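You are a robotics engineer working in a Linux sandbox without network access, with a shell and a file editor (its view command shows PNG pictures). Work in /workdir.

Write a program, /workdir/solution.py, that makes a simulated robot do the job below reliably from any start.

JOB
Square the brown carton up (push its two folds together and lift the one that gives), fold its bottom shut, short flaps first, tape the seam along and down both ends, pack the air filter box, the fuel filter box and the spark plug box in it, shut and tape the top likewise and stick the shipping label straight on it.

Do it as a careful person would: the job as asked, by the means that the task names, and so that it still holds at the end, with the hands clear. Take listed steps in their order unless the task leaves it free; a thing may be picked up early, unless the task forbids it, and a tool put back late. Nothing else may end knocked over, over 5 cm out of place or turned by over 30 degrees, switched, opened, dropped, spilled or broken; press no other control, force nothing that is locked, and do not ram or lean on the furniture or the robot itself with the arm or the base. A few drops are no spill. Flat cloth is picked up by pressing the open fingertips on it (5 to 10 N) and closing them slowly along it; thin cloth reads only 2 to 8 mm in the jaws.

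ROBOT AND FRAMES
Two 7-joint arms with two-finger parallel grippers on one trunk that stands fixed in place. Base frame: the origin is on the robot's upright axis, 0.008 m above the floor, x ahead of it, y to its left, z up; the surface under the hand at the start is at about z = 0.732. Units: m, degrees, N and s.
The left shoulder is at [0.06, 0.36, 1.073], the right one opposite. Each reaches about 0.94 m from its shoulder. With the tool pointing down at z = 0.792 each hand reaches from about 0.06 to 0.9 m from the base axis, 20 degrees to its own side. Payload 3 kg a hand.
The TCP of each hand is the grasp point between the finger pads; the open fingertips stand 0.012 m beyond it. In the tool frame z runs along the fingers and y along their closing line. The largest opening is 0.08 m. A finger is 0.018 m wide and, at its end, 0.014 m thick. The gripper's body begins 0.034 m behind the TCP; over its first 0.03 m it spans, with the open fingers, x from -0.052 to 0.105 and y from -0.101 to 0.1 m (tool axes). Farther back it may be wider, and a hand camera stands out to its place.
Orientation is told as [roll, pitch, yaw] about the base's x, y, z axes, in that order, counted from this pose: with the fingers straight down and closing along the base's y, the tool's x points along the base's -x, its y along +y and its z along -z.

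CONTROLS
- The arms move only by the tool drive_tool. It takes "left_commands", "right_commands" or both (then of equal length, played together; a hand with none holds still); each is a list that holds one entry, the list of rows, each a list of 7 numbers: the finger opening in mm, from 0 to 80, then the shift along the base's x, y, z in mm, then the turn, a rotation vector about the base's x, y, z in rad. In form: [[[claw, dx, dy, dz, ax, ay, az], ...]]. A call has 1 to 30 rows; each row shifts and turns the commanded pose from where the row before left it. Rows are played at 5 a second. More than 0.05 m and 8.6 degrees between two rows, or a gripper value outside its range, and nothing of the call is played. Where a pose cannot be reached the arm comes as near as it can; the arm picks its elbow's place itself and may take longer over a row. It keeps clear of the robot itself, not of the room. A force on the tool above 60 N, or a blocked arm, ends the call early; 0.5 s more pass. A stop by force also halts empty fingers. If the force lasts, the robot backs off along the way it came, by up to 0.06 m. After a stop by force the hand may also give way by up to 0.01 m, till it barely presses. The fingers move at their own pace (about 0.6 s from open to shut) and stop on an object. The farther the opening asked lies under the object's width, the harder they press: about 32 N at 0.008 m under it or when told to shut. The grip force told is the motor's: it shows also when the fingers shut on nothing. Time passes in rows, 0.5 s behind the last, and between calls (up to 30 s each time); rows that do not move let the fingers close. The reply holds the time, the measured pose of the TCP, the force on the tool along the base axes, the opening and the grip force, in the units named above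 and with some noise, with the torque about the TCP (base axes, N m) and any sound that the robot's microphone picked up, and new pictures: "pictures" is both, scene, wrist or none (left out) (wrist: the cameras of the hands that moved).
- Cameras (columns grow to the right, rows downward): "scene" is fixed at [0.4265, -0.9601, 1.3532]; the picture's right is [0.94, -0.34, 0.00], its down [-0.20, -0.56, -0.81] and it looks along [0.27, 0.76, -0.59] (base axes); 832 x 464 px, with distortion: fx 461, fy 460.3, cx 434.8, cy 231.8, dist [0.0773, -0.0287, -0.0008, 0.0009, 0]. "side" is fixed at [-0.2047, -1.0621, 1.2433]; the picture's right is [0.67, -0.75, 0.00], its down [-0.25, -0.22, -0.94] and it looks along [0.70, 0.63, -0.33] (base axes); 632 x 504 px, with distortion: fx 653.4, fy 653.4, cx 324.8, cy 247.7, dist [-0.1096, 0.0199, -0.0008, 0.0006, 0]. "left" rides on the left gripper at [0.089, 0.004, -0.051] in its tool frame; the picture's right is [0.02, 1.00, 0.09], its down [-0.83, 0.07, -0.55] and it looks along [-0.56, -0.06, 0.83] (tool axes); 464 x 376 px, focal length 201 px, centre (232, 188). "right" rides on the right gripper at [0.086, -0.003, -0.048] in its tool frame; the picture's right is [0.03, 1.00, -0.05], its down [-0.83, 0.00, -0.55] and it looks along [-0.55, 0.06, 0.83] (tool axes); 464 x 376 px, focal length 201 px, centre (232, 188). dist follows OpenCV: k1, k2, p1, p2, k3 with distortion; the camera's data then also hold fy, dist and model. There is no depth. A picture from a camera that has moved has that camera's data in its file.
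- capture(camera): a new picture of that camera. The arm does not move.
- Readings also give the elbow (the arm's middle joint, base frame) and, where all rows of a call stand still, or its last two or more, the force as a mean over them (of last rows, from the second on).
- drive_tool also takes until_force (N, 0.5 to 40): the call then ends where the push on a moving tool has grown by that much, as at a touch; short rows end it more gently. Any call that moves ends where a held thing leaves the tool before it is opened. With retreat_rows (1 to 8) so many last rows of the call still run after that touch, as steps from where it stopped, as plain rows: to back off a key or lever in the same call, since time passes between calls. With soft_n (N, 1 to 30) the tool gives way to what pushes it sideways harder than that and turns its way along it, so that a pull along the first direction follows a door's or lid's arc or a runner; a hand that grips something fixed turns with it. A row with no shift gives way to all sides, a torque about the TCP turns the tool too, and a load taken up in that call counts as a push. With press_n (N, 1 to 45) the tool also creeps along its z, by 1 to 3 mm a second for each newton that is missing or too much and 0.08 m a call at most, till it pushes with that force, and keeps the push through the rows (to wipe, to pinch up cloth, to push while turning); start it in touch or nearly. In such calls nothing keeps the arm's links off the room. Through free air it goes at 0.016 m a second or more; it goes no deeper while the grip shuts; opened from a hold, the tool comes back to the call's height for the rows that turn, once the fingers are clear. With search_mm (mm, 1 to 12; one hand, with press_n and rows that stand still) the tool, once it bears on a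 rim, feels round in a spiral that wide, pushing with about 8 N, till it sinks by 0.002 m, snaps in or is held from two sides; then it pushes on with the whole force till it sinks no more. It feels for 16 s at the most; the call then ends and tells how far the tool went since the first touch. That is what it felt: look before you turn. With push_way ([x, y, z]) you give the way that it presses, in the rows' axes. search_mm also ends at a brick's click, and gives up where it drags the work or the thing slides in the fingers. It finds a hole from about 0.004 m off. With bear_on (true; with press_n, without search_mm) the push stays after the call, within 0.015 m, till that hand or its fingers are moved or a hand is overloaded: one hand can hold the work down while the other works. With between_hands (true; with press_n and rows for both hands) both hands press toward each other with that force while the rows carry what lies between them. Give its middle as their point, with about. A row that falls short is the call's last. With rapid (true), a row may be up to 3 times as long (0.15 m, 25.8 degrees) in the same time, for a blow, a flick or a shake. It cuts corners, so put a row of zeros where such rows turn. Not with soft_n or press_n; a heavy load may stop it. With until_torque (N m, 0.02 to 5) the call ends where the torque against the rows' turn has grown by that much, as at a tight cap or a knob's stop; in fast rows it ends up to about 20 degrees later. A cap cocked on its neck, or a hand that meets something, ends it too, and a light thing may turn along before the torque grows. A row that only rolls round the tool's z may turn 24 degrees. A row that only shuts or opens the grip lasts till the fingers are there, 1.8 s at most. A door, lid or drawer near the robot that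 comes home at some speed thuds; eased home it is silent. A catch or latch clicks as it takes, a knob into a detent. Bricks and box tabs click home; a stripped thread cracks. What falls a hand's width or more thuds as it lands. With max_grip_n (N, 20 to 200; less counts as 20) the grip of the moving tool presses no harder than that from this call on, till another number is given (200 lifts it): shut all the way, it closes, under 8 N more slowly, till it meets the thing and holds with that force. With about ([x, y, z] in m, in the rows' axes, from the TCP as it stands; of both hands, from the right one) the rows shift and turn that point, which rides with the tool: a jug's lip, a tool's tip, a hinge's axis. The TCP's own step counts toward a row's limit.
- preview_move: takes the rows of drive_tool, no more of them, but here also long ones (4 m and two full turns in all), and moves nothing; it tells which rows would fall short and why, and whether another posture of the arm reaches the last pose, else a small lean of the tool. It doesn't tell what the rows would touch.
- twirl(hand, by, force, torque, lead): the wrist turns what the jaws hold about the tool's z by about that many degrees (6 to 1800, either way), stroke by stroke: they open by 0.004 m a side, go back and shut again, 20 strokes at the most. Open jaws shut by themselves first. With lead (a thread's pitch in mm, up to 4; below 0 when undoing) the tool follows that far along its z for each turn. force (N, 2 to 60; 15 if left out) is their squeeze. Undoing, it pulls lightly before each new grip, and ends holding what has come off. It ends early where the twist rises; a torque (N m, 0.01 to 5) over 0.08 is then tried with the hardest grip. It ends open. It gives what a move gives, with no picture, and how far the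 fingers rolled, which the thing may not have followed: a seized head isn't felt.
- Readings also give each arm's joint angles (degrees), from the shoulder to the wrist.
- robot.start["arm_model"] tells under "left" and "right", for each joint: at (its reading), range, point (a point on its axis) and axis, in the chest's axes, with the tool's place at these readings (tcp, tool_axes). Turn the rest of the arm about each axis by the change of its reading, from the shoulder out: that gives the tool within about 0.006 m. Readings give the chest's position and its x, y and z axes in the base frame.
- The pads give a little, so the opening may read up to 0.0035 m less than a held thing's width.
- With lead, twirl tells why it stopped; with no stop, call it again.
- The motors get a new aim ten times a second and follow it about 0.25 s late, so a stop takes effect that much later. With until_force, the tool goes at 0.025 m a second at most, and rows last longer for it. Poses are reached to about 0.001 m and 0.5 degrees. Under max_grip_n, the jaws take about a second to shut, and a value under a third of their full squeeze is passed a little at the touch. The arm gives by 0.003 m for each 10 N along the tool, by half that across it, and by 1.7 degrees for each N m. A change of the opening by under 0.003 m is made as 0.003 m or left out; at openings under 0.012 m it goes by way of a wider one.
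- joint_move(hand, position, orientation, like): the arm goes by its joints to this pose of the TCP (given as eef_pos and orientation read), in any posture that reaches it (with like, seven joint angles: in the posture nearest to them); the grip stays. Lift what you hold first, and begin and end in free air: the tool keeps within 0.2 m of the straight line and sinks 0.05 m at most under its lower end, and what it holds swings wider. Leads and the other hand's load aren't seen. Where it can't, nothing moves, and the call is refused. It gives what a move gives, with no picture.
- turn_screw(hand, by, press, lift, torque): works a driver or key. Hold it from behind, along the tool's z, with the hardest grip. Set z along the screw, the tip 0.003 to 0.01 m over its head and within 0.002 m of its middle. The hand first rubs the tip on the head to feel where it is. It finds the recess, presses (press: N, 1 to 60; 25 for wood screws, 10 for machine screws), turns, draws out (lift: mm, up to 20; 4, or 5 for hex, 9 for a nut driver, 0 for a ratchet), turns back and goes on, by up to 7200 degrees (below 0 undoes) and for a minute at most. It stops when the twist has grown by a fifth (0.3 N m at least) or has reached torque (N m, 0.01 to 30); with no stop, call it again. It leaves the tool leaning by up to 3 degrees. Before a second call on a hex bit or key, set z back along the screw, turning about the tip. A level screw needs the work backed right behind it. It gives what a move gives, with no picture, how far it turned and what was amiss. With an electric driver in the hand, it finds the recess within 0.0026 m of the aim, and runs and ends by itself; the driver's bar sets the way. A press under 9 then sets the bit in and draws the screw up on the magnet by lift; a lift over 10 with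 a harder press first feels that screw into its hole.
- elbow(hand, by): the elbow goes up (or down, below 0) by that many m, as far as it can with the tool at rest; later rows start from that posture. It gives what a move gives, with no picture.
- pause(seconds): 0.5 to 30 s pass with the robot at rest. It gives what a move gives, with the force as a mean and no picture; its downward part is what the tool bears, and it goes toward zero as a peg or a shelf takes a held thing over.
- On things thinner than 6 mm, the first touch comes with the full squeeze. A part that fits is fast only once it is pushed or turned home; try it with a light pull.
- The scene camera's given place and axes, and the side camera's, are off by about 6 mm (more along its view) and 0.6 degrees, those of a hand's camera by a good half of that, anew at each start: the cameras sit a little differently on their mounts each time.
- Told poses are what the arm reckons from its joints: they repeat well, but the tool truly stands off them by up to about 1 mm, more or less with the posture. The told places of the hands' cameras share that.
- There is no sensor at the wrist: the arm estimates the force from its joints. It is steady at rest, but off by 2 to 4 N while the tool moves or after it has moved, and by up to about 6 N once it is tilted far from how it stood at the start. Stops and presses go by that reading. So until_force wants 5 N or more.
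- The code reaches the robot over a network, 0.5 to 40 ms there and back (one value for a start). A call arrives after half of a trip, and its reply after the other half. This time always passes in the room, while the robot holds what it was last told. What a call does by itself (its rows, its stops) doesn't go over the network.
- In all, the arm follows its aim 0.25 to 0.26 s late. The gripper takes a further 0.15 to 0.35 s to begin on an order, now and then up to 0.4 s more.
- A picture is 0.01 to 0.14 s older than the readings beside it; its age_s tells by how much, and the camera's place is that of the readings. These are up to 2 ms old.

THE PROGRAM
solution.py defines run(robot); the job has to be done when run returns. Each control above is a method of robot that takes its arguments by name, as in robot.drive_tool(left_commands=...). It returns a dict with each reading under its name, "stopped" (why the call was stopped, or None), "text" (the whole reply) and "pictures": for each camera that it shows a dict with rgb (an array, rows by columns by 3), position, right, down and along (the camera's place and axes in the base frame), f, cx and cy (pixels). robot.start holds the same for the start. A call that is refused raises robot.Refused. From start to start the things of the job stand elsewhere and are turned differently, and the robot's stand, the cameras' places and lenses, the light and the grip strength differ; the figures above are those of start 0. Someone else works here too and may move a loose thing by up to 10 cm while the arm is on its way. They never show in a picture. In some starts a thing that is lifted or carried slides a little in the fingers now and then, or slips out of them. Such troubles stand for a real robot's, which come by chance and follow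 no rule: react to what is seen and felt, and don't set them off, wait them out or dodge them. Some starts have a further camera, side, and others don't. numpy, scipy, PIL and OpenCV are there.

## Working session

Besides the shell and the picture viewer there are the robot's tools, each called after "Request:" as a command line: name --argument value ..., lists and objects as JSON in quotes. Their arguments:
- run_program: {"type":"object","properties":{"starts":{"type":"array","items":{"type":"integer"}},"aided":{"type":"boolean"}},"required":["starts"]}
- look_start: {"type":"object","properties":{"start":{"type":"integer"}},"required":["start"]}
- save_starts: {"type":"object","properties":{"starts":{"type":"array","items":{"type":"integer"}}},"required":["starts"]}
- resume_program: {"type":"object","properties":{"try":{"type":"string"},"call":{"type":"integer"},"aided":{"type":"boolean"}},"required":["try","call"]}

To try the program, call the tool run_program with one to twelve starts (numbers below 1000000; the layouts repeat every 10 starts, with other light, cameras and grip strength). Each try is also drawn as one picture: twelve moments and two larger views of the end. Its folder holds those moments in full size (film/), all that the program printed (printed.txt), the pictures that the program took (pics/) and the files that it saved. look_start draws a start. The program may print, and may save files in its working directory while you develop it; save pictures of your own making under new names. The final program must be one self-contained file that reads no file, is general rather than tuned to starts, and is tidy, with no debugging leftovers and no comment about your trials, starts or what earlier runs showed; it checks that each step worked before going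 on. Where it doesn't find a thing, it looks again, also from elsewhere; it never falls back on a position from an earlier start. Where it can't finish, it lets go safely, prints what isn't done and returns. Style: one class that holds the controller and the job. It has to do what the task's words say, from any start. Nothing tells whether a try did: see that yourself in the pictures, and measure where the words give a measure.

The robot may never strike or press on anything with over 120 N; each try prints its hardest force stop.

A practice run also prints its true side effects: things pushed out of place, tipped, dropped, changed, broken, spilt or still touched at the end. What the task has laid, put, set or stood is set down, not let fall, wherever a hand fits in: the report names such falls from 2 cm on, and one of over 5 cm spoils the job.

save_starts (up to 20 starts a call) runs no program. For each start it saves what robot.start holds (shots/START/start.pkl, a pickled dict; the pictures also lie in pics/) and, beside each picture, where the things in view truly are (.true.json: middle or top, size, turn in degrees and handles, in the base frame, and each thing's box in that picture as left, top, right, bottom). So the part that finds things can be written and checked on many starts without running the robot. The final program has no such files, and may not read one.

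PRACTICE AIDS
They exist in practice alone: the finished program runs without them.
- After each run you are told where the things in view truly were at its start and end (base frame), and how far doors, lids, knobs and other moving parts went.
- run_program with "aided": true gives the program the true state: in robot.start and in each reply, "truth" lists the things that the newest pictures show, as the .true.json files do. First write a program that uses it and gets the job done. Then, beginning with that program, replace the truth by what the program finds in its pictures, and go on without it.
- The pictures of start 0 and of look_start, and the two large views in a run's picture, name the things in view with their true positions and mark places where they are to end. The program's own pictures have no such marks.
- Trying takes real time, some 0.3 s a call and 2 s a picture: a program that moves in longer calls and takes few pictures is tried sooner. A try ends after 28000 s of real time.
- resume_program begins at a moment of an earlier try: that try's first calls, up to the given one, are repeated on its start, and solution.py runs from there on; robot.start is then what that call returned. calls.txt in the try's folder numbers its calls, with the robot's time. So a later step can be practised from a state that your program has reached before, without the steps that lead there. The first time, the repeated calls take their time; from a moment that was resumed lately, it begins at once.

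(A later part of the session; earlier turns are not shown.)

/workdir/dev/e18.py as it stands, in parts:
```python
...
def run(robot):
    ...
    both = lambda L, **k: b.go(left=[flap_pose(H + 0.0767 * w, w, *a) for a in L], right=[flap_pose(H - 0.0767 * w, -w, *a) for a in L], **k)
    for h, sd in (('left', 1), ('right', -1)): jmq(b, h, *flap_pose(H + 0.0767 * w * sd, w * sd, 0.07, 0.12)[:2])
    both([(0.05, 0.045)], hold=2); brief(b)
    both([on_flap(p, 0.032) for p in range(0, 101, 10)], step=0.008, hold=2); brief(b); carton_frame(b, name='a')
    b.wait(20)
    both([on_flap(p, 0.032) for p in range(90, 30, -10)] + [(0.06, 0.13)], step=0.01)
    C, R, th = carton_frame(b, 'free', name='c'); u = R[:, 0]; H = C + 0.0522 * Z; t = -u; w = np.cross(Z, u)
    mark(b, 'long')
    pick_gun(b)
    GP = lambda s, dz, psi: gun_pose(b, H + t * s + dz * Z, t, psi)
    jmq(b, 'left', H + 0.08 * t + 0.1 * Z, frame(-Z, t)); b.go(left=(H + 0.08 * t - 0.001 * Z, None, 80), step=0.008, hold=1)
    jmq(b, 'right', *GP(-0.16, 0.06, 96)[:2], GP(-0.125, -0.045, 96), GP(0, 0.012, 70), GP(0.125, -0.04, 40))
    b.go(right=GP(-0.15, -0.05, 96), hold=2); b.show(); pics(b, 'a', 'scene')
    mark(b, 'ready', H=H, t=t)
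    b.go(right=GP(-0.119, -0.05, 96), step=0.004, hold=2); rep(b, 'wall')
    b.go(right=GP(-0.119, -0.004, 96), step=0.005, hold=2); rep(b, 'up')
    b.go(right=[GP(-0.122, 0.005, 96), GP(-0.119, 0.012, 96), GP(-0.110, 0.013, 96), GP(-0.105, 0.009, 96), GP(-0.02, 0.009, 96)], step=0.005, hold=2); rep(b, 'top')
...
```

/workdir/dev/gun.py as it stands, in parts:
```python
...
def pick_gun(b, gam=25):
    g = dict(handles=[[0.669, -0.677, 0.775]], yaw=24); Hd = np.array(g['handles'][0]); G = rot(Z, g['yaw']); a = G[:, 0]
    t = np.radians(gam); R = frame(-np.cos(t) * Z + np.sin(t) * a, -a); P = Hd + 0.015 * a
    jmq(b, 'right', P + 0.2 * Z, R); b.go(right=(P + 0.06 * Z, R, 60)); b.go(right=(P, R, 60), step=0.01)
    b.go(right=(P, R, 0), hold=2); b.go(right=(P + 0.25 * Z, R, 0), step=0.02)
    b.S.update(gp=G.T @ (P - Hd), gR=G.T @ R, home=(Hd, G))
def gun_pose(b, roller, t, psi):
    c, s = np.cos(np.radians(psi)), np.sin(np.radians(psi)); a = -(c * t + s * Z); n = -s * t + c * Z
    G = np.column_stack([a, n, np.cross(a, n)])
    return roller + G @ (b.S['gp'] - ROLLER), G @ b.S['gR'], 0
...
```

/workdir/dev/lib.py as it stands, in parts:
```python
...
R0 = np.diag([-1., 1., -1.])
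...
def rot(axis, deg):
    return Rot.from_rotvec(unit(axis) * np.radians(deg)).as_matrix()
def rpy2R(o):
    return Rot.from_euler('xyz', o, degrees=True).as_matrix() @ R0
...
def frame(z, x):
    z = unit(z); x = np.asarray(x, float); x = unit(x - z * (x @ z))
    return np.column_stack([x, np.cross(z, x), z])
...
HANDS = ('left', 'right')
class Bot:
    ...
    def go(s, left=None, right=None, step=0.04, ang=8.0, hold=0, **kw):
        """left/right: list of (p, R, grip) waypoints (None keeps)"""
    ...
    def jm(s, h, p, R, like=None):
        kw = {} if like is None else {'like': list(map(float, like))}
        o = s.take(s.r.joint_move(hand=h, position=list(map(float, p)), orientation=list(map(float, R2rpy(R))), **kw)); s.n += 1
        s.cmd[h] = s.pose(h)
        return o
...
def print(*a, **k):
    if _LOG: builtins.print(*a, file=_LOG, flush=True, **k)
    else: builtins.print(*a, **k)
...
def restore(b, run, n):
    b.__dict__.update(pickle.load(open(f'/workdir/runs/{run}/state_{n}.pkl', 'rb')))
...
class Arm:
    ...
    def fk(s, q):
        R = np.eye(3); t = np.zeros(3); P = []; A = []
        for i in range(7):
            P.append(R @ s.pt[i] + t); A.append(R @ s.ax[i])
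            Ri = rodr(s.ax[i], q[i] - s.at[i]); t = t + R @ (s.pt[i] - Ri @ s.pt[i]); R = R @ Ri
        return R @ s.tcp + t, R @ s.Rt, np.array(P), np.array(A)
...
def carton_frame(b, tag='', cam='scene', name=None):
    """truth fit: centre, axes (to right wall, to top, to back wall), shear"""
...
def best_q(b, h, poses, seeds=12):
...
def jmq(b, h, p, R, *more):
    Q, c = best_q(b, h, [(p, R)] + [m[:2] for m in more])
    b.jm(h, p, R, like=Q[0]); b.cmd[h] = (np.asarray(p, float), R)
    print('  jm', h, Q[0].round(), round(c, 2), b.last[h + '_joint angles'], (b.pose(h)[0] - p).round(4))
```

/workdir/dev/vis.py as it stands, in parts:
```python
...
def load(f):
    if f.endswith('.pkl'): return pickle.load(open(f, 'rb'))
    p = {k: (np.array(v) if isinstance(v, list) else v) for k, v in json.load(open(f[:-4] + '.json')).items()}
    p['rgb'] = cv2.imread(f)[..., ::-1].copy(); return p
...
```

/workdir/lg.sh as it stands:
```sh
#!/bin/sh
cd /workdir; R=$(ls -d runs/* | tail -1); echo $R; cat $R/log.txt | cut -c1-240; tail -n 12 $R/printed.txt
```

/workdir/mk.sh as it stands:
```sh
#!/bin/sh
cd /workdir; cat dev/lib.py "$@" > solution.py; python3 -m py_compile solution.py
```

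Request:
resume_program --try "023_start16" --call 62 --aided true

```text
start 16: the program crashed; ended at 249 s after 26 calls; force stops 0; side effects: spares carton back bottom is still touched; spares carton front bottom is still touched; tape gun is still touched; picture: runs/032_start16/film.png
truly, at the start (base frame, m): brown carton middle [0.703, -0.138, 0.747], turned -86.0 degrees; air filter box middle [0.68, 0.252, 0.765], turned 167.0 degrees; brown carton inside top [0.658, -0.141, 0.824], turned -86.0 degrees; fuel filter box middle [0.796, 0.106, 0.765], turned 158.0 degrees; spark plug box middle [0.667, 0.14, 0.759], turned 64.0 degrees; shipping label middle [0.857, 0.215, 0.821], turned -112.0 degrees; brown carton back bottom flap middle [0.625, -0.294, 0.756], turned to 0.0 degrees (shut 90.0, open 0.0); brown carton right bottom flap middle [0.632, -0.328, 0.75], turned to -0.0 degrees (shut 90.0, open 0.0); brown carton back wall middle [0.714, -0.287, 0.756], turned to 178.0 degrees (shut 90.0, open 0.0); brown carton right wall middle [0.716, -0.322, 0.75], turned to 2.0 degrees (shut 90.0, open 0.0); brown carton front bottom flap middle [0.614, -0.144, 0.747], turned to 0.0 degrees (shut 90.0, open 0.0); brown carton left bottom flap middle [0.616, -0.109, 0.754], turned to 0.0 degrees (shut 90.0, open 0.0); brown carton back top flap middle [0.802, -0.281, 0.756], turned to 0.0 degrees (shut 90.0, open 0.0); brown carton left wall middle [0.7, -0.103, 0.754], turned to 2.0 degrees (shut 90.0, open 0.0); brown carton right top flap middle [0.801, -0.316, 0.75], turned to -0.0 degrees (shut 90.0, open 0.0); label feeder middle [0.881, 0.205, 0.783], turned -112.0 degrees
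truly, at the end (base frame, m): brown carton middle [0.634, -0.152, 0.872], turned -20.0 degrees; air filter box middle [0.68, 0.252, 0.765], turned 167.0 degrees; brown carton inside top [0.66, -0.08, 0.917], turned -20.0 degrees; fuel filter box middle [0.796, 0.106, 0.765], turned 158.0 degrees; spark plug box middle [0.667, 0.14, 0.759], turned 64.0 degrees; shipping label middle [0.857, 0.215, 0.821], turned -112.0 degrees; brown carton left bottom flap middle [0.593, -0.057, 0.919], turned to 90.1 degrees (shut 90.0, open 0.0); brown carton left wall middle [0.558, -0.043, 0.872], turned to 87.4 degrees (shut 90.0, open 0.0); brown carton front bottom flap middle [0.647, -0.116, 0.922], turned to 90.3 degrees (shut 90.0, open 0.0); brown carton back bottom flap middle [0.679, -0.046, 0.922], turned to 90.3 degrees (shut 90.0, open 0.0); red tape gun middle [0.747, -0.623, 1.024], turned 24.0 degrees; brown carton back wall middle [0.692, -0.01, 0.872], turned to 92.6 degrees (shut 90.0, open 0.0); brown carton left top flap middle [0.558, -0.043, 0.787], turned to -0.0 degrees (shut 90.0, open 0.0); brown carton right bottom flap middle [0.733, -0.105, 0.919], turned to 90.0 degrees (shut 90.0, open 0.0); brown carton front top flap middle [0.634, -0.151, 0.783], turned to 1.7 degrees (shut 90.0, open 0.0); brown carton back top flap middle [0.692, -0.01, 0.783], turned to 0.4 degrees (shut 90.0, open 0.0)
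truly, parts that move: brown carton back bottom flap turns from 90 (shut) to 0 (open) degrees: 0 at the start, 0 to 90.3 on the way, 90.3 at the end; brown carton right bottom flap turns from 90 (shut) to 0 (open) degrees: -0 at the start, -0 to 90 on the way, 90 at the end; brown carton back wall turns from 90 (shut) to 0 (open) degrees: 178 at the start, 90.2 to 178 on the way, 92.6 at the end; brown carton right wall turns from 90 (shut) to 0 (open) degrees: 2 at the start, 2 to 89.8 on the way, 87.4 at the end; brown carton front bottom flap turns from 90 (shut) to 0 (open) degrees: 0 at the start, 0 to 90.3 on the way, 90.3 at the end; brown carton left bottom flap turns from 90 (shut) to 0 (open) degrees: 0 at the start, 0 to 90.1 on the way, 90.1 at the end; brown carton back top flap turns from 90 (shut) to 0 (open) degrees: 0 at the start, 0 to 0.4 on the way, 0.4 at the end; brown carton left wall turns from 90 (shut) to 0 (open) degrees: 2 at the start, 2 to 89.8 on the way, 87.4 at the end
Traceback (most recent call last):
  File "solution.py", line 250, in run
    jmq(b, 'right', *GP(-0.16, 0.06, 96)[:2], GP(-0.125, -0.045, 96), GP(0, 0.012, 70), GP(0.125, -0.04, 40))
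    ~~~^^^^^^^^^^^^^^^^^^^^^^^^^^^^^^^^^^^^^^^^^^^^^^^^^^^^^^^^^^^^^^^^^^^^^^^^^^^^^^^^^^^^^^^^^^^^^^^^^^^^^^
  File "solution.py", line 194, in jmq
    b.jm(h, p, R, like=Q[0]); b.cmd[h] = (np.asarray(p, float), R)
    ~~~~^^^^^^^^^^^^^^^^^^^^
  File "solution.py", line 89, in jm
    o = s.take(s.r.joint_move(hand=h, position=list(map(float, p)), orientation=list(map(float, R2rpy(R))), **kw)); s.n += 1
               ~~~~~~~~~~~~~~^^^^^^^^^^^^^^^^^^^^^^^^^^^^^^^^^^^^^^^^^^^^^^^^^^^^^^^^^^^^^^^^^^^^^^^^^^^^^^^^^^^^
Refused: it found no way there; nothing moved
```

```bash
cd /workdir && ./lg.sh
```

```text
runs/032_start16
   TEXT ['taken']
  CARTON  [ 0.6405 -0.1405  0.872 ] u [ 0.069 -0.998  0.   ] top [ 0.001 -0.    -1.   ] th 89.8 {'ft': 1.2, 'lb': 86.9, 'rb': 86.6}
  jm right [ 30.   1.  -7. 119.   0.  60. -71.] 0.0 [22.4, 0.6, 0.7, 119.5, -0.1, 59.9, -71.1] [-0.0006  0.0008  0.0002]
[68]  L [0.617, 0.1915, 1.0969] F[1.0, 2.5, -1.6] R [0.6338, -0.1516, 0.9808] F[0.4, 0.4, -1.0]
  CARTON yawed [ 0.663  -0.0809  0.8723] u [ 0.94 -0.34  0.  ] top [-0.001 -0.003 -1.   ] th 87.4 {'ft': 1.1, 'lb': 86.9, 'rb': 86.6}
  CARTON free [ 0.663 -0.081  0.872] u [ 0.941 -0.339  0.   ] top [ 0.     0.001 -1.   ] th 87.4 {'ft': 1.1, 'lb': 86.9, 'rb': 86.6}
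  jm left [12. 33.  6. 77. 18. 72. -8.] 0.01 [12.7, 33.2, 5.5, 77.0, 18.0, 71.8, -8.4] [-0.0004 -0.0006 -0.0004]
  jm right [  5.  -2.   1. 128.  25.  47.  11.] 0.01 [10.1, -1.7, -3.3, 128.3, 24.7, 46.7, 10.8] [-0.0002 -0.0002  0.0001]
[75]  L [0.7201, 0.077, 0.9648] F[3.2, 2.2, -1.7] R [0.6059, -0.2391, 0.9652] F[0.8, -0.2, -1.0]
[76]  L [0.6939, 0.0017, 0.9213] F[1.9, 4.2, 9.0] R [0.6355, -0.1635, 0.9214] F[1.5, -1.3, 8.2]
  CARTON  [ 0.665 -0.081  0.872] u [ 0.938 -0.348 -0.   ] top [-0.  0. -1.] th 88.0 {'bb': 90.3, 'fb': 89.3, 'ft': 1.1, 'lb': 90.0, 'rb': 90.0}
  CARTON free [ 0.6633 -0.0808  0.872 ] u [ 0.939 -0.344  0.001] top [ 0.    -0.001 -1.   ] th 87.4 {'bb': 53.2, 'fb': 53.2, 'ft': 1.1, 'lb': 88.8, 'rb': 88.8}
MARK long 80
  jm right [-31.  25.   1. 103.  30.  41. -75.] 0.01 [-30.9, 25.1, 1.6, 102.9, 30.6, 40.6, -75.0] [-0.      0.0004 -0.0004]
  jm left [40. 24. -2. 93.  1. 63. 17.] 0.0 [39.9, 23.6, -2.1, 93.0, 0.7, 63.3, 17.4] [-0.0003 -0.0001 -0.0002]
  File "solution.py", line 194, in jmq
    b.jm(h, p, R, like=Q[0]); b.cmd[h] = (np.asarray(p, float), R)
    ~~~~^^^^^^^^^^^^^^^^^^^^
  File "solution.py", line 89, in jm
    o = s.take(s.r.joint_move(hand=h, position=list(map(float, p)), orientation=list(map(float, R2rpy(R))), **kw)); s.n += 1
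               ~~~~~~~~~~~~~~^^^^^^^^^^^^^^^^^^^^^^^^^^^^^^^^^^^^^^^^^^^^^^^^^^^^^^^^^^^^^^^^^^^^^^^^^^^^^^^^^^^^
           ~~~~~~~~~~~~^^
Refused: it found no way there; nothing moved
```

```bash
cd /workdir && cat > dev/reach.py <<'E'
exec(open('/workdir/dev/lib.py').read()); exec(open('/workdir/dev/gun.py').read())
st = pickle.load(open('/workdir/shots/0/start.pkl','rb'))
class B: pass
b=B(); b.r=B(); b.r.start=st; b.S=pickle.load(open('/workdir/runs/028_start16/state_131.pkl','rb'))['S']
def stretch(h,p,R,L=0.2104):
    d=p-L*R[:,2]-np.array([0.06,0.36 if h=='left' else -0.36,1.073]); a=d@R[:,2]
    return np.hypot(a,np.linalg.norm(d-a*R[:,2])-0.088)
E
python - <<'E'
exec(open('/workdir/dev/reach.py').read())
A=Arm(st,'right'); print(A.pt, A.ax, A.tcp, A.Rt, sep='\n')
for q4 in (6,15,25,35,45,60):
    p,R,P,_=A.fk(np.radians([0,30,0,q4,0,60,0])); print(q4, np.linalg.norm(P[5]-P[1]), (p-P[5])@R[:,2])
for dirn in (140,150,160):
  for cx in (0.66,0.70):
    H=np.array([cx,-0.08,0.924]); t=rot(Z,dirn)@X
    GP = lambda s, dz, psi: gun_pose(b, H + t * s + dz * Z, t, psi)[:2]
    P=[GP(-0.16,0.06,96),GP(-0.15,-0.05,96),GP(-0.15,-0.125,96),GP(-0.02,0.01,96),GP(0.05,0.01,42),GP(0.125,-0.05,42),GP(0.125,-0.125,42),GP(0.125,-0.05,66)]
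    print(dirn,cx,[round(stretch('right',*x),3) for x in P])
    if cx==0.66: 
        Q,c=best_q(b,'right',P); print(np.array(Q).round(),c)
E
```

```text
[[ 0.06   -0.3601  1.073 ]
 [ 0.06   -0.3601  1.073 ]
 [-0.0343 -0.3463  1.3743]
 [ 0.0438 -0.3556  1.3992]
 [ 0.3947 -0.3997  1.2282]
 [ 0.3947 -0.3997  1.2282]
 [ 0.482  -0.4109  1.1213]]
[[ 0.      0.      1.    ]
 [ 0.1448  0.9895  0.    ]
 [-0.2984  0.0437  0.9534]
 [ 0.121   0.9926 -0.0076]
 [ 0.7824 -0.1001 -0.6147]
 [ 0.1265  0.992  -0.0005]
 [ 0.0009 -0.0006 -1.    ]]
[ 0.4821 -0.4109  1.0213]
[[-1.     -0.0014  0.0009]
 [-0.0014  1.     -0.0006]
 [-0.0009 -0.0006 -1.    ]]
6 0.707793841252163 0.20698538000000025
15 0.7157131911844531 0.20698538000000005
25 0.7193807546963512 0.20698538000000016
35 0.7176198563471663 0.2069853800000003
45 0.7104442422262452 0.20698538000000039
60 0.6896623378615631 0.20698538000000014
140 0.66 [np.float64(0.602), np.float64(0.572), np.float64(0.568), np.float64(0.497), np.float64(0.379), np.float64(0.373), np.float64(0.382), np.float64(0.379)]
[[ -51.   79.   98.   89.  -58.   35. -197.]
 [ -53.   83.   89.   96.  -61.   25. -198.]
 [ -53.   88.   83.   97.  -63.   20. -202.]
 [ -58.   68.   89.  112.  -71.   16. -173.]
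 [ -52.   39.   99.  135. -142.   42. -117.]
 [ -37.   24.   90.  137. -142.   47.  -99.]
 [ -12.   21.   64.  137. -149.   51.  -86.]
 [ -52.   30.   93.  129. -143.   23.  -88.]] 1.2258599977895552
140 0.7 [np.float64(0.64), np.float64(0.612), np.float64(0.608), np.float64(0.535), np.float64(0.41), np.float64(0.4), np.float64(0.41), np.float64(0.41)]
150 0.66 [np.float64(0.645), np.float64(0.615), np.float64(0.61), np.float64(0.523), np.float64(0.347), np.float64(0.33), np.float64(0.346), np.float64(0.348)]
[[  1.  30.   5.  75.  67.  54.  96.]
 [  2.  33.   5.  84.  76.  50.  82.]
 [  1.  38.   6.  85.  80.  48.  74.]
 [  6.  12.   9. 107.  81.  42.  81.]
 [-21. -18.  63. 134. 164.  20. -22.]
 [-33. -67.  88. 142. 160.  32.  34.]
 [-35. -83.  99. 142. 164.  37.  43.]
 [-40. -43.  78. 139. 135.  39.  48.]] 1.3432934590123031
150 0.7 [np.float64(0.684), np.float64(0.655), np.float64(0.65), np.float64(0.561), np.float64(0.378), np.float64(0.358), np.float64(0.375), np.float64(0.38)]
160 0.66 [np.float64(0.688), np.float64(0.657), np.float64(0.651), np.float64(0.553), np.float64(0.316), np.float64(0.287), np.float64(0.308), np.float64(0.323)]
[[  5.  41.  -1.  57.  67.  67.  98.]
 [  7.  41.  -2.  70.  74.  62.  85.]
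 [  7.  46.  -1.  72.  77.  60.  78.]
 [ 12.  16.  -1. 101.  77.  55.  81.]
 [ 15. -15.  25. 141. 147.  25. -18.]
 [ -5. -23.  54. 150. 163.  33. -20.]
 [-27. -14.  76. 152. 164.  44. -32.]
 [ -9. -18.  45. 142. 124.  33.  27.]] 1.0502991322575992
160 0.7 [np.float64(0.726), np.float64(0.697), np.float64(0.691), np.float64(0.592), np.float64(0.347), np.float64(0.314), np.float64(0.331), np.float64(0.356)]
```

```bash
cd /workdir && cat >> dev/reach.py <<'E'
def Rz(t): return Rot.from_rotvec(np.multiply.outer(t, Z)).as_matrix()
def Ry(t): return Rot.from_rotvec(np.multiply.outer(t, Y)).as_matrix()
E
python - <<'E'
exec(open('/workdir/dev/reach.py').read())
for h in HANDS:
    A=Arm(st,h); p,R,P,Ax=A.fk(np.zeros(7)); print(p,R,P,Ax,np.degrees([A.lo,A.hi]),sep='\n')
for i in (1,5,13):
    s2=pickle.load(open(f'/workdir/shots/{i}/start.pkl','rb')); A=Arm(s2,'left'); p,R,P,Ax=A.fk(np.zeros(7)); print(p,P[0],s2['chest position'])
E
```

```text
[-0.028   0.3599  1.9799]
[[ 1. -0.  0.]
 [ 0.  1.  0.]
 [-0. -0.  1.]]
[[ 0.06    0.3599  1.073 ]
 [ 0.06    0.3599  1.073 ]
 [ 0.06    0.3599  1.389 ]
 [ 0.1426  0.3599  1.389 ]
 [ 0.06    0.3599  1.7729]
 [ 0.06    0.3599  1.7729]
 [-0.028   0.3599  1.8799]]
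[[ 0.      0.     -1.    ]
 [-0.      1.      0.    ]
 [-0.     -0.     -1.    ]
 [ 0.      1.     -0.    ]
 [-0.     -0.     -1.    ]
 [-0.0001  1.     -0.0001]
 [-0.     -0.     -1.    ]]
[[-164.  -99. -164.    6. -164.  -33. -209.]
 [ 164.   99.  164.  174.  164.  179.  119.]]
[-0.028  -0.36    1.9801]
[[ 1.      0.0003 -0.0002]
 [-0.0003  1.      0.    ]
 [ 0.0002 -0.      1.    ]]
[[ 0.06   -0.3601  1.073 ]
 [ 0.06   -0.3601  1.073 ]
 [ 0.06   -0.3601  1.389 ]
 [ 0.1425 -0.3601  1.389 ]
 [ 0.0599 -0.3601  1.7731]
 [ 0.0599 -0.3601  1.7731]
 [-0.028  -0.3601  1.8801]]
[[ 0.      0.      1.    ]
 [-0.0001  1.      0.    ]
 [-0.0001  0.      1.    ]
 [ 0.0001  1.     -0.    ]
 [-0.0001 -0.      1.    ]
 [ 0.0001  1.     -0.    ]
 [-0.0002  0.      1.    ]]
[[-164.  -99. -164.    6. -164.  -33. -209.]
 [ 164.   99.  164.  174.  164.  179.  119.]]
[-0.028  0.36   1.98 ] [0.06  0.36  1.073] [0.0, 0.0, 1.073]
[-0.0281  0.3601  1.9799] [0.06   0.3601 1.073 ] [-0.0, 0.0001, 1.073]
[-0.0281  0.36    1.98  ] [0.0599 0.3601 1.073 ] [-0.0001, 0.0001, 1.073]
```

```bash
cd /workdir && cat >> dev/reach.py <<'E'
LO,HI=np.array([[-164,-99,-164,6,-164,-33,-209],[164,99,164,174,164,179,119.]])
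def postures(h,p,R,n=110):
    sg=-1 if h=='left' else 1; S=np.array([0.06,-0.36*sg,1.073])
    a,c=np.array([0.0825,0,0.316]),np.array([-0.0825,0,0.384]); la,lc=np.linalg.norm(a),np.linalg.norm(c)
    q7=np.tile(np.radians(np.linspace(LO[6],HI[6],n)),2); R6=R@Rz(-sg*q7)
    v6=np.einsum('nij,i->nj',R6,p-S)-[-0.088,0,0.207]
    k=((v6**2).sum(1)-la**2-lc**2)/(2*la*lc); q4=np.arccos(a@c/la/lc)+np.arccos(np.clip(k,-1,1))
    v4=Ry(-q4)@a+c; s5=-v6[:,1]/v4[:,0]; ok=(abs(k)<1)&(abs(s5)<1)
    t5=np.arcsin(np.clip(s5,-1,1)); t5[n:]=np.pi-t5[n:]
    q6=np.arctan2(v4[:,0]*np.cos(t5),v4[:,2])-np.arctan2(v6[:,0],v6[:,2])
    M=R6@(Ry(q4)@Rz(t5)@Ry(q6)).transpose(0,2,1); out=[]
    for f in (1,-1):
        out.append(np.column_stack([sg*np.arctan2(f*M[:,1,2],f*M[:,0,2]),f*np.arccos(np.clip(M[:,2,2],-1,1)),sg*np.arctan2(f*M[:,2,1],-f*M[:,2,0]),q4,sg*t5,q6,q7])[ok])
    Q=np.degrees(np.vstack(out)); mid=(LO+HI)/2; Q=(Q-mid+180)%360-180+mid
    return Q[((Q>LO)&(Q<HI)).all(1)]
def margin(Q): return np.minimum(Q-LO,HI-Q).min(-1)
def follow(h,P,n=330):
    L=[postures(h,*x[:2],n) for x in P]
    if min(map(len,L))==0: return None
    own=lambda Q: (np.maximum(0,25-margin(Q))/25)**2+0.1*np.radians(Q[:,2])**2
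    c=own(L[0]); back=[]
    for A_,B_ in zip(L,L[1:]):
        D=c[:,None]+(((A_[:,None]-B_[None])/20)**2).sum(2); back.append(D.argmin(0)); c=D.min(0)+own(B_)
    i=c.argmin(); out=[L[-1][i]]
    for k in range(len(back)-1,-1,-1): i=back[k][i]; out.append(L[k][i])
    return np.array(out[::-1])
def interp(K,n=8):
    K=np.array(K,float); return np.vstack([np.linspace(a,c,n,endpoint=False) for a,c in zip(K,K[1:])]+[K[-1:]])
E
python - <<'E'
exec(open('/workdir/dev/reach.py').read())
A=Arm(st,'left'); Q=postures('left',np.array([0.6,0.1,0.9]),rpy2R([10,20,30])); print(len(Q),A.fk(np.radians(Q[5]))[0])
for gam,cam in ((25,-1),(0,-1),(0,1),(-25,1),(25,1),(45,1)):
  t=np.radians(gam); b.S['gR']=frame(-np.cos(t)*Z+np.sin(t)*X,cam*X); b.S['gp']=np.array([0.03,0,0])
  for dirn in (140,160,180):
    s=''
    for cx,cy in ((0.64,0),(0.64,-0.12),(0.70,-0.05)):
      H=np.array([cx,cy,0.92]); t=rot(Z,dirn)@X
      GP = lambda s, dz, psi: gun_pose(b, H + t * s + dz * Z, t, psi)[:2]
      Q=follow('right',[GP(*k) for k in interp([(-0.145,-0.05,94),(-0.02,0.01,94),(0.015,0.01,68),(0.05,0.01,42),(0.125,-0.05,42)],5)],200)
      s+=' none'+' '*38 if Q is None else f' m{margin(Q).min():3.0f} j{abs(np.diff(Q,axis=0)).max():3.0f} {Q[-1].round().astype(int)}'
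    print(gam,cam,dirn,s)
E
```

```text
44 [0.6    0.0998 0.9   ]
25 -1 140  m 18 j  6 [135  81 -83 116 145  12  66] m 11 j  6 [-35 -88  93 139 153  28  63] m 14 j  6 [-50 -85  94 121 150  23  63]
25 -1 160  m  5 j  6 [-30 -81  90 145 159  45  45] m  7 j  7 [-24 -65  79 162 157  53  25] m  7 j  9 [-40 -64  88 146 157  51  27]
25 -1 180  m 11 j 17 [-32 -66  78 163 148  79  22] m  2 j 12 [-31 -51  55 172 125  85   5] none                                      
0 -1 140  none                                       none                                       none                                      
0 -1 160  m 11 j 12 [ -7  -1  54 147 153  60 -33] m 15 j  8 [ 94 -26 -65 159 132  51 -43] m 18 j  9 [124  17 -88 148 146  73 -16]
0 -1 180  m 16 j 13 [128  37 -98 158 133 104  -5] m 11 j 11 [-94  56 101 163  70  37 -13] none                                      
0 1 140  none                                       none                                       none                                      
0 1 160  m  7 j 10 [ -39  -16   87  149  157   66 -201] m  9 j  7 [ -34  -35   71  165  149   85 -186] m 16 j  9 [ 125   23  -89  148  148   75 -193]
0 1 180  m 16 j 13 [ 128   38  -98  158  133  105 -184] m 11 j 11 [ -94   57  101  163   69   36 -193] none                                      
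-25 1 140  m  6 j  5 [ 131   88  -79  132 -154   75 -156] m  4 j 12 [ 107   21  -68  151  160   95 -204] m  3 j  7 [  79   24  -40  133  159   87 -206]
-25 1 160  m 14 j  8 [ 107   31  -68  146  150  108 -194] m 16 j  7 [ 105   37  -81  158  140  126 -193] m 18 j 10 [  94   35  -67  143  144  116 -191]
-25 1 180  m 16 j 14 [  95   42  -74  146  126  138 -193] m 22 j 11 [ -81   69   81  152   43   56 -184] none                                      
25 1 140  m 18 j  6 [ -45  -81   97  117  145   12 -113] m 11 j  6 [ -35  -88   93  140  152   28 -117] m 13 j  6 [ -50  -86   94  121  150   24 -117]
25 1 160  m  5 j  6 [ -30  -81   90  145  159   45 -135] m  7 j  7 [ -24  -65   80  162  157   53 -155] m  7 j  9 [ -40  -65   88  146  157   52 -153]
25 1 180  m 11 j 17 [ -32  -66   79  163  148   80 -158] m  2 j 12 [ -32  -52   56  172  125   85 -174] none                                      
45 1 140  m 29 j  9 [135  66 -78 124  55   6 -36] m 19 j 12 [ 143  -61  -81  144 -128   83   50] m 26 j 10 [124  55 -70 124  67  -5 -57]
45 1 160  m 20 j  8 [ -31  -74   92  137  128   24 -112] m 14 j 12 [ 114  -65  -75  160 -136   56   37] m 17 j 14 [ -38  -76   90  140  134   34 -122]
45 1 180  none                                       m  2 j 16 [  88  -69  -83  164 -133   20    5] none                                      
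```

```bash
cd /workdir && sed -n '5,$p' dev/reach.py > dev/kin.py && cat > dev/e19.py <<'E'
def run(robot):
    b = Bot(robot); b.take = lambda o: (setattr(b, 'last', o), o)[1]
    jmq(b, 'left', np.array([0.45, 0.6, 1.0]), R0)
    for gam in (25, 8):
      t = np.radians(gam); b.S['gR'] = frame(-np.cos(t) * Z + np.sin(t) * X, -X); b.S['gp'] = np.array([0.03, 0, 0])
      for dirn in (145, 160, 172):
        for cx, cy in ((0.64, 0.02), (0.64, -0.12), (0.69, -0.05)):
            H = np.array([cx, cy, 0.89]); t = rot(Z, dirn) @ X
            GP = lambda s, dz, psi: gun_pose(b, H + t * s + dz * Z, t, psi)
            K = [(-0.145, -0.05, 94), (-0.02, 0.01, 94), (0.015, 0.01, 68), (0.05, 0.01, 44), (0.125, 0.01, 44), (0.125, -0.05, 44), (0.125, -0.05, 64)]
            Q = postures('right', *GP(*K[0])[:2], 330); s = f'{gam} {dirn} {cx} {cy}'
            if not len(Q): print(s, 'no ik'); continue
            q = Q[np.argmin((np.maximum(0, 20 - margin(Q)) / 20) ** 2 + 0.3 * np.radians(Q[:, 2]) ** 2)]
            try:
                b.jm('right', np.array([0.6, -0.3, 1.1]), rpy2R([40, 0, 90]), like=[0, 10, 0, 110, 50, 50, 60])
                b.jm('right', *GP(*K[0])[:2], like=q); J = [b.last['right_joint angles']]; t0 = b.last['t']
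                for k0, k1 in zip(K, K[1:]):
                    b.go(right=[GP(*k) for k in np.linspace(k0, k1, 11)[1:]]); J.append(b.last['right_joint angles'])
                J = np.array(J); print(s, round(b.last['t'] - t0), margin(J).round().astype(int), J[0].round().astype(int), J[-2].round().astype(int))
            except Exception as e: print(s, 'FAIL', e, q.round())
E
./mk.sh dev/gun.py dev/kin.py dev/e19.py; python - <<'E'
exec(open('/workdir/dev/reach.py').read())
for o in ([40,0,90],[0,-40,-90],[0,40,-90],[40,0,-90],[0,-40,90],[-40,40,180]):
    Q=postures('right',np.array([0.6,-0.3,1.1]),rpy2R(o)); print(o,Q[np.argmin(abs(Q[:,2]))].round())
E
```

```text
[40, 0, 90] [  8.  27.  -4.  76.   5. 117. -86.]
[0, -40, -90] [ 76.   9. -60. 112. -31.  78. 116.]
[0, 40, -90] [-128.  -99.   57.  116.  124.  154.   59.]
[40, 0, -90] [  6. -14.  -1. 146. -20.   9. 113.]
[0, -40, 90] [-128.  -98.   58.  116.  123.  154. -122.]
[-40, 40, 180] [-22. -12.  19. 137.  76.  47. 110.]
```

```bash
cd /workdir && sed -i "s/np.array(\[0.6, -0.3, 1.1\]), rpy2R(\[40, 0, 90\])/np.array([0.62, -0.35, 1.1]), frame([0.2, 0.6, -0.77], [-0.4, 0.7, 0.6])/" dev/e19.py && ./mk.sh dev/gun.py dev/kin.py dev/e19.py
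```

```text
(no output)
```

Request:
run_program --starts '[16]' --aided true

```text
start 16: the program ran to its end; ended at 361 s after 138 calls; force stops 0; side effects: none; picture: runs/033_start16/film.png
truly, at the start (base frame, m): brown carton middle [0.703, -0.138, 0.747], turned -86.0 degrees; air filter box middle [0.68, 0.252, 0.765], turned 167.0 degrees; brown carton inside top [0.658, -0.141, 0.824], turned -86.0 degrees; fuel filter box middle [0.796, 0.106, 0.765], turned 158.0 degrees; spark plug box middle [0.667, 0.14, 0.759], turned 64.0 degrees; shipping label middle [0.857, 0.215, 0.821], turned -112.0 degrees; brown carton back bottom flap middle [0.625, -0.294, 0.756], turned to 0.0 degrees (shut 90.0, open 0.0); brown carton right bottom flap middle [0.632, -0.328, 0.75], turned to -0.0 degrees (shut 90.0, open 0.0); brown carton back wall middle [0.714, -0.287, 0.756], turned to 178.0 degrees (shut 90.0, open 0.0); brown carton right wall middle [0.716, -0.322, 0.75], turned to 2.0 degrees (shut 90.0, open 0.0); brown carton front bottom flap middle [0.614, -0.144, 0.747], turned to 0.0 degrees (shut 90.0, open 0.0); brown carton left bottom flap middle [0.616, -0.109, 0.754], turned to 0.0 degrees (shut 90.0, open 0.0); brown carton back top flap middle [0.802, -0.281, 0.756], turned to 0.0 degrees (shut 90.0, open 0.0); brown carton left wall middle [0.7, -0.103, 0.754], turned to 2.0 degrees (shut 90.0, open 0.0); brown carton right top flap middle [0.801, -0.316, 0.75], turned to -0.0 degrees (shut 90.0, open 0.0); label feeder middle [0.881, 0.205, 0.783], turned -112.0 degrees
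truly, at the end (base frame, m): brown carton middle [0.703, -0.138, 0.747], turned -86.0 degrees; air filter box middle [0.68, 0.252, 0.765], turned 167.0 degrees; brown carton inside top [0.658, -0.141, 0.824], turned -86.0 degrees; fuel filter box middle [0.796, 0.106, 0.765], turned 158.0 degrees; spark plug box middle [0.667, 0.14, 0.759], turned 64.0 degrees; shipping label middle [0.857, 0.215, 0.821], turned -112.0 degrees; brown carton left bottom flap middle [0.616, -0.109, 0.754], turned to 0.0 degrees (shut 90.0, open 0.0); brown carton front bottom flap middle [0.614, -0.144, 0.747], turned to 0.0 degrees (shut 90.0, open 0.0); brown carton left wall middle [0.7, -0.103, 0.754], turned to 2.0 degrees (shut 90.0, open 0.0); brown carton left top flap middle [0.785, -0.096, 0.754], turned to 0.0 degrees (shut 90.0, open 0.0); brown carton back bottom flap middle [0.625, -0.294, 0.756], turned to 0.0 degrees (shut 90.0, open 0.0); brown carton front top flap middle [0.791, -0.131, 0.747], turned to 0.0 degrees (shut 90.0, open 0.0); brown carton right bottom flap middle [0.632, -0.328, 0.75], turned to -0.0 degrees (shut 90.0, open 0.0); brown carton back wall middle [0.714, -0.287, 0.756], turned to 178.0 degrees (shut 90.0, open 0.0)
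truly, parts that move: brown carton back bottom flap turns from 90 (shut) to 0 (open) degrees: 0 at the start, 0 to 0 on the way, 0 at the end; brown carton right bottom flap turns from 90 (shut) to 0 (open) degrees: -0 at the start, -0 to -0 on the way, -0 at the end; brown carton back wall turns from 90 (shut) to 0 (open) degrees: 178 at the start, 178 to 178 on the way, 178 at the end; brown carton right wall turns from 90 (shut) to 0 (open) degrees: 2 at the start, 2 to 2 on the way, 2 at the end; brown carton front bottom flap turns from 90 (shut) to 0 (open) degrees: 0 at the start, 0 to 0 on the way, 0 at the end; brown carton left bottom flap turns from 90 (shut) to 0 (open) degrees: 0 at the start, 0 to 0 on the way, 0 at the end; brown carton back top flap turns from 90 (shut) to 0 (open) degrees: 0 at the start, 0 to 0 on the way, 0 at the end; brown carton left wall turns from 90 (shut) to 0 (open) degrees: 2 at the start, 2 to 2 on the way, 2 at the end
```

```bash
cd /workdir && ./lg.sh
```

```text
runs/033_start16
  jm left [-32. -10.   0. 141.   0.  49. -32.] 0.0 [-30.5, -10.0, -1.1, 141.2, -0.2, 48.7, -31.5] [-0.0005  0.0003  0.0003]
25 145 0.64 0.02 15 [47 47 18  1  8  4 16] [ 33  32 -21  93 100  43  72] [136  77 -81 119 160  17  49]
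   OFF right 0.0104 0.3 [-33.8, -72.1, 91.8, 144.5, 163.8, 31.9, 38.8]
25 145 0.64 -0.12 15 [50 50 36  0  0  0 17] [-12  28  18  99  80  41  69] [-34 -72  92 144 164  32  39]
25 145 0.69 -0.05 18 [43 45 35 11 10  0 17] [ 5 37  6 84 82 40 76] [132  71 -83 128 164  28  38]
25 160 0.64 0.02 18 [41 45 48 11  6  0 21] [14 41  2 77 78 50 78] [146  67 -87 140 164  40  31]
25 160 0.64 -0.12 15 [46 49 40 21  9  2 24] [ 0 36  4 84 75 59 73] [ 11 -17  32 157 162  38 -28]
25 160 0.69 -0.05 15 [36 43 54 14  0  0 27] [ 7 49  2 64 72 57 82] [-41 -14  86 142 164  38 -24]
25 172 0.64 0.02 15 [35 44 52 25 14  8 35] [13 52  4 59 68 61 84] [ 26  -6  23 147 156  38 -31]
25 172 0.64 -0.12 15 [42 49 41 19  9  8 19] [ 2 45  3 69 68 70 76] [ 14 -23  19 166 134  49 -16]
25 172 0.69 -0.05 15 [21 36 54 33 22 22 33] [-1 73 37 29 30 67 98] [-27 -18  65 152 141  52 -12]
   OFF right 0.0444 8.8 [124.8, 41.4, -85.3, 127.7, 163.6, 44.1, 15.2]
8 145 0.64 0.02 FAIL out of reach [ 13.  31.   1.  96. 117.  47.  49.]
   OFF right 0.0304 1.8 [-32.1, -39.4, 75.5, 150.4, 163.5, 51.4, 2.2]
8 145 0.64 -0.12 FAIL out of reach [  5.  28.  -5. 102. 109.  60.  52.]
   OFF right 0.0718 0.4 [26.4, 4.5, 12.5, 130.2, 163.5, 39.7, -35.6]
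8 145 0.69 -0.05 FAIL out of reach [  9.  37.  -2.  87. 110.  52.  56.]
8 160 0.64 0.02 15 [57 55 38 14  3  1 17] [ 15  42  -2  80 103  59  61] [ 34   4  17 143 163  52 -38]
8 160 0.64 -0.12 15 [59 60 38 21 14 13 20] [ 6 39 -7 86 98 71 60] [ 24 -11  10 161 145  60 -28]
8 160 0.69 -0.05 15 [50 60 48 28 18 15 30] [ 8 50 -2 68 96 63 67] [ 23   2  16 146 149  56 -30]
8 172 0.64 0.02 15 [46 58 50 33 24 23 32] [ 22  53 -15  63 102  73  70] [ 44  -2  -2 151 139  60 -26]
8 172 0.64 -0.12 15 [52 60 41 20  9  9 20] [-1 48  5 72 85 76 66] [  6 -14  14 165 119  72 -20]
8 172 0.69 -0.05 16 [33 55 54 33 22 23 33] [ 3 66 13 42 76 70 79] [  1  -2  27 151 126  66 -21]
```

```bash
cd /workdir
python - <<'E'
s=open('dev/gun.py').read()
s=s.replace("gam=25","gam=8").replace("Hd + 0.015 * a","Hd + 0.03 * a")
open('dev/gun.py','w').write(s)
s=open('dev/e18.py').read()
i=s.index('def run(robot)'); open('dev/flap.py','w').write(s[:i])
j=s.index("    pick_gun(b)")
s="""def run(robot):
    b = Bot(robot); restore(b, '032_start16', 80); zt = 0.746
    C, R, th = carton_frame(b); u = R[:, 0]; H = C + 0.0522 * Z; t = -u; w = np.cross(Z, u)
"""+s[j:]
s=s.replace("    jmq(b, 'right', *GP(-0.16, 0.06, 96)[:2], GP(-0.125, -0.045, 96), GP(0, 0.012, 70), GP(0.125, -0.04, 40))\n","    b.go(right=[([0.7, -0.45, 1.1], rot(Z, -90) @ b.S['gR']), GP(-0.16, 0.04, 96)])\n")
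open('dev/e20.py','w').write(s)
E
./mk.sh dev/gun.py dev/e20.py
```

```text
(no output)
```

Request:
resume_program --try "032_start16" --call 80 --aided true

```text
start 16: the program ran to its end; ended at 306 s after 32 calls; force stops 0; side effects: spares carton back bottom is still touched; spares carton front bottom is still touched; picture: runs/034_start16/film.png
truly, at the start (base frame, m): brown carton middle [0.703, -0.138, 0.747], turned -86.0 degrees; air filter box middle [0.68, 0.252, 0.765], turned 167.0 degrees; brown carton inside top [0.658, -0.141, 0.824], turned -86.0 degrees; fuel filter box middle [0.796, 0.106, 0.765], turned 158.0 degrees; spark plug box middle [0.667, 0.14, 0.759], turned 64.0 degrees; shipping label middle [0.857, 0.215, 0.821], turned -112.0 degrees; brown carton back bottom flap middle [0.625, -0.294, 0.756], turned to 0.0 degrees (shut 90.0, open 0.0); brown carton right bottom flap middle [0.632, -0.328, 0.75], turned to -0.0 degrees (shut 90.0, open 0.0); brown carton back wall middle [0.714, -0.287, 0.756], turned to 178.0 degrees (shut 90.0, open 0.0); brown carton right wall middle [0.716, -0.322, 0.75], turned to 2.0 degrees (shut 90.0, open 0.0); brown carton front bottom flap middle [0.614, -0.144, 0.747], turned to 0.0 degrees (shut 90.0, open 0.0); brown carton left bottom flap middle [0.616, -0.109, 0.754], turned to 0.0 degrees (shut 90.0, open 0.0); brown carton back top flap middle [0.802, -0.281, 0.756], turned to 0.0 degrees (shut 90.0, open 0.0); brown carton left wall middle [0.7, -0.103, 0.754], turned to 2.0 degrees (shut 90.0, open 0.0); brown carton right top flap middle [0.801, -0.316, 0.75], turned to -0.0 degrees (shut 90.0, open 0.0); label feeder middle [0.881, 0.205, 0.783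], turned -112.0 degrees
truly, at the end (base frame, m): brown carton middle [0.607, -0.071, 0.872], turned -67.0 degrees; air filter box middle [0.681, 0.275, 0.765], turned -178.0 degrees; brown carton inside top [0.678, -0.041, 0.917], turned -67.0 degrees; fuel filter box middle [0.806, 0.11, 0.765], turned 155.0 degrees; spark plug box middle [0.71, 0.206, 0.759], turned 101.0 degrees; shipping label middle [0.857, 0.215, 0.821], turned -112.0 degrees; brown carton back bottom flap middle [0.72, -0.025, 0.943], turned to 57.2 degrees (shut 90.0, open 0.0); brown carton right bottom flap middle [0.708, -0.109, 0.919], turned to 89.1 degrees (shut 90.0, open 0.0); brown carton front bottom flap middle [0.642, -0.056, 0.928], turned to 82.6 degrees (shut 90.0, open 0.0); brown carton back wall middle [0.749, -0.012, 0.872], turned to 90.7 degrees (shut 90.0, open 0.0); brown carton left bottom flap middle [0.649, 0.026, 0.919], turned to 89.3 degrees (shut 90.0, open 0.0); brown carton right wall middle [0.723, -0.144, 0.872], turned to 89.3 degrees (shut 90.0, open 0.0); brown carton left wall middle [0.634, 0.061, 0.872], turned to 89.3 degrees (shut 90.0, open 0.0); brown carton back top flap middle [0.747, -0.013, 0.783], turned to 3.7 degrees (shut 90.0, open 0.0); brown carton right top flap middle [0.722, -0.144, 0.787], turned to 0.0 degrees (shut 90.0, open 0.0); brown carton front top flap middle [0.607, -0.072, 0.783], turned to -0.9 degrees (shut 90.0, open 0.0)
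truly, parts that move: brown carton back bottom flap turns from 90 (shut) to 0 (open) degrees: 0 at the start, 0 to 90.3 on the way, 57.2 at the end; brown carton right bottom flap turns from 90 (shut) to 0 (open) degrees: -0 at the start, -0 to 90 on the way, 89.1 at the end; brown carton back wall turns from 90 (shut) to 0 (open) degrees: 178 at the start, 90.2 to 178 on the way, 90.7 at the end; brown carton right wall turns from 90 (shut) to 0 (open) degrees: 2 at the start, 2 to 89.8 on the way, 89.3 at the end; brown carton front bottom flap turns from 90 (shut) to 0 (open) degrees: 0 at the start, 0 to 90.3 on the way, 82.6 at the end; brown carton left bottom flap turns from 90 (shut) to 0 (open) degrees: 0 at the start, 0 to 90 on the way, 89.3 at the end; brown carton back top flap turns from 90 (shut) to 0 (open) degrees: 0 at the start, 0 to 3.7 on the way, 3.7 at the end; brown carton left wall turns from 90 (shut) to 0 (open) degrees: 2 at the start, 2 to 89.8 on the way, 89.3 at the end
```

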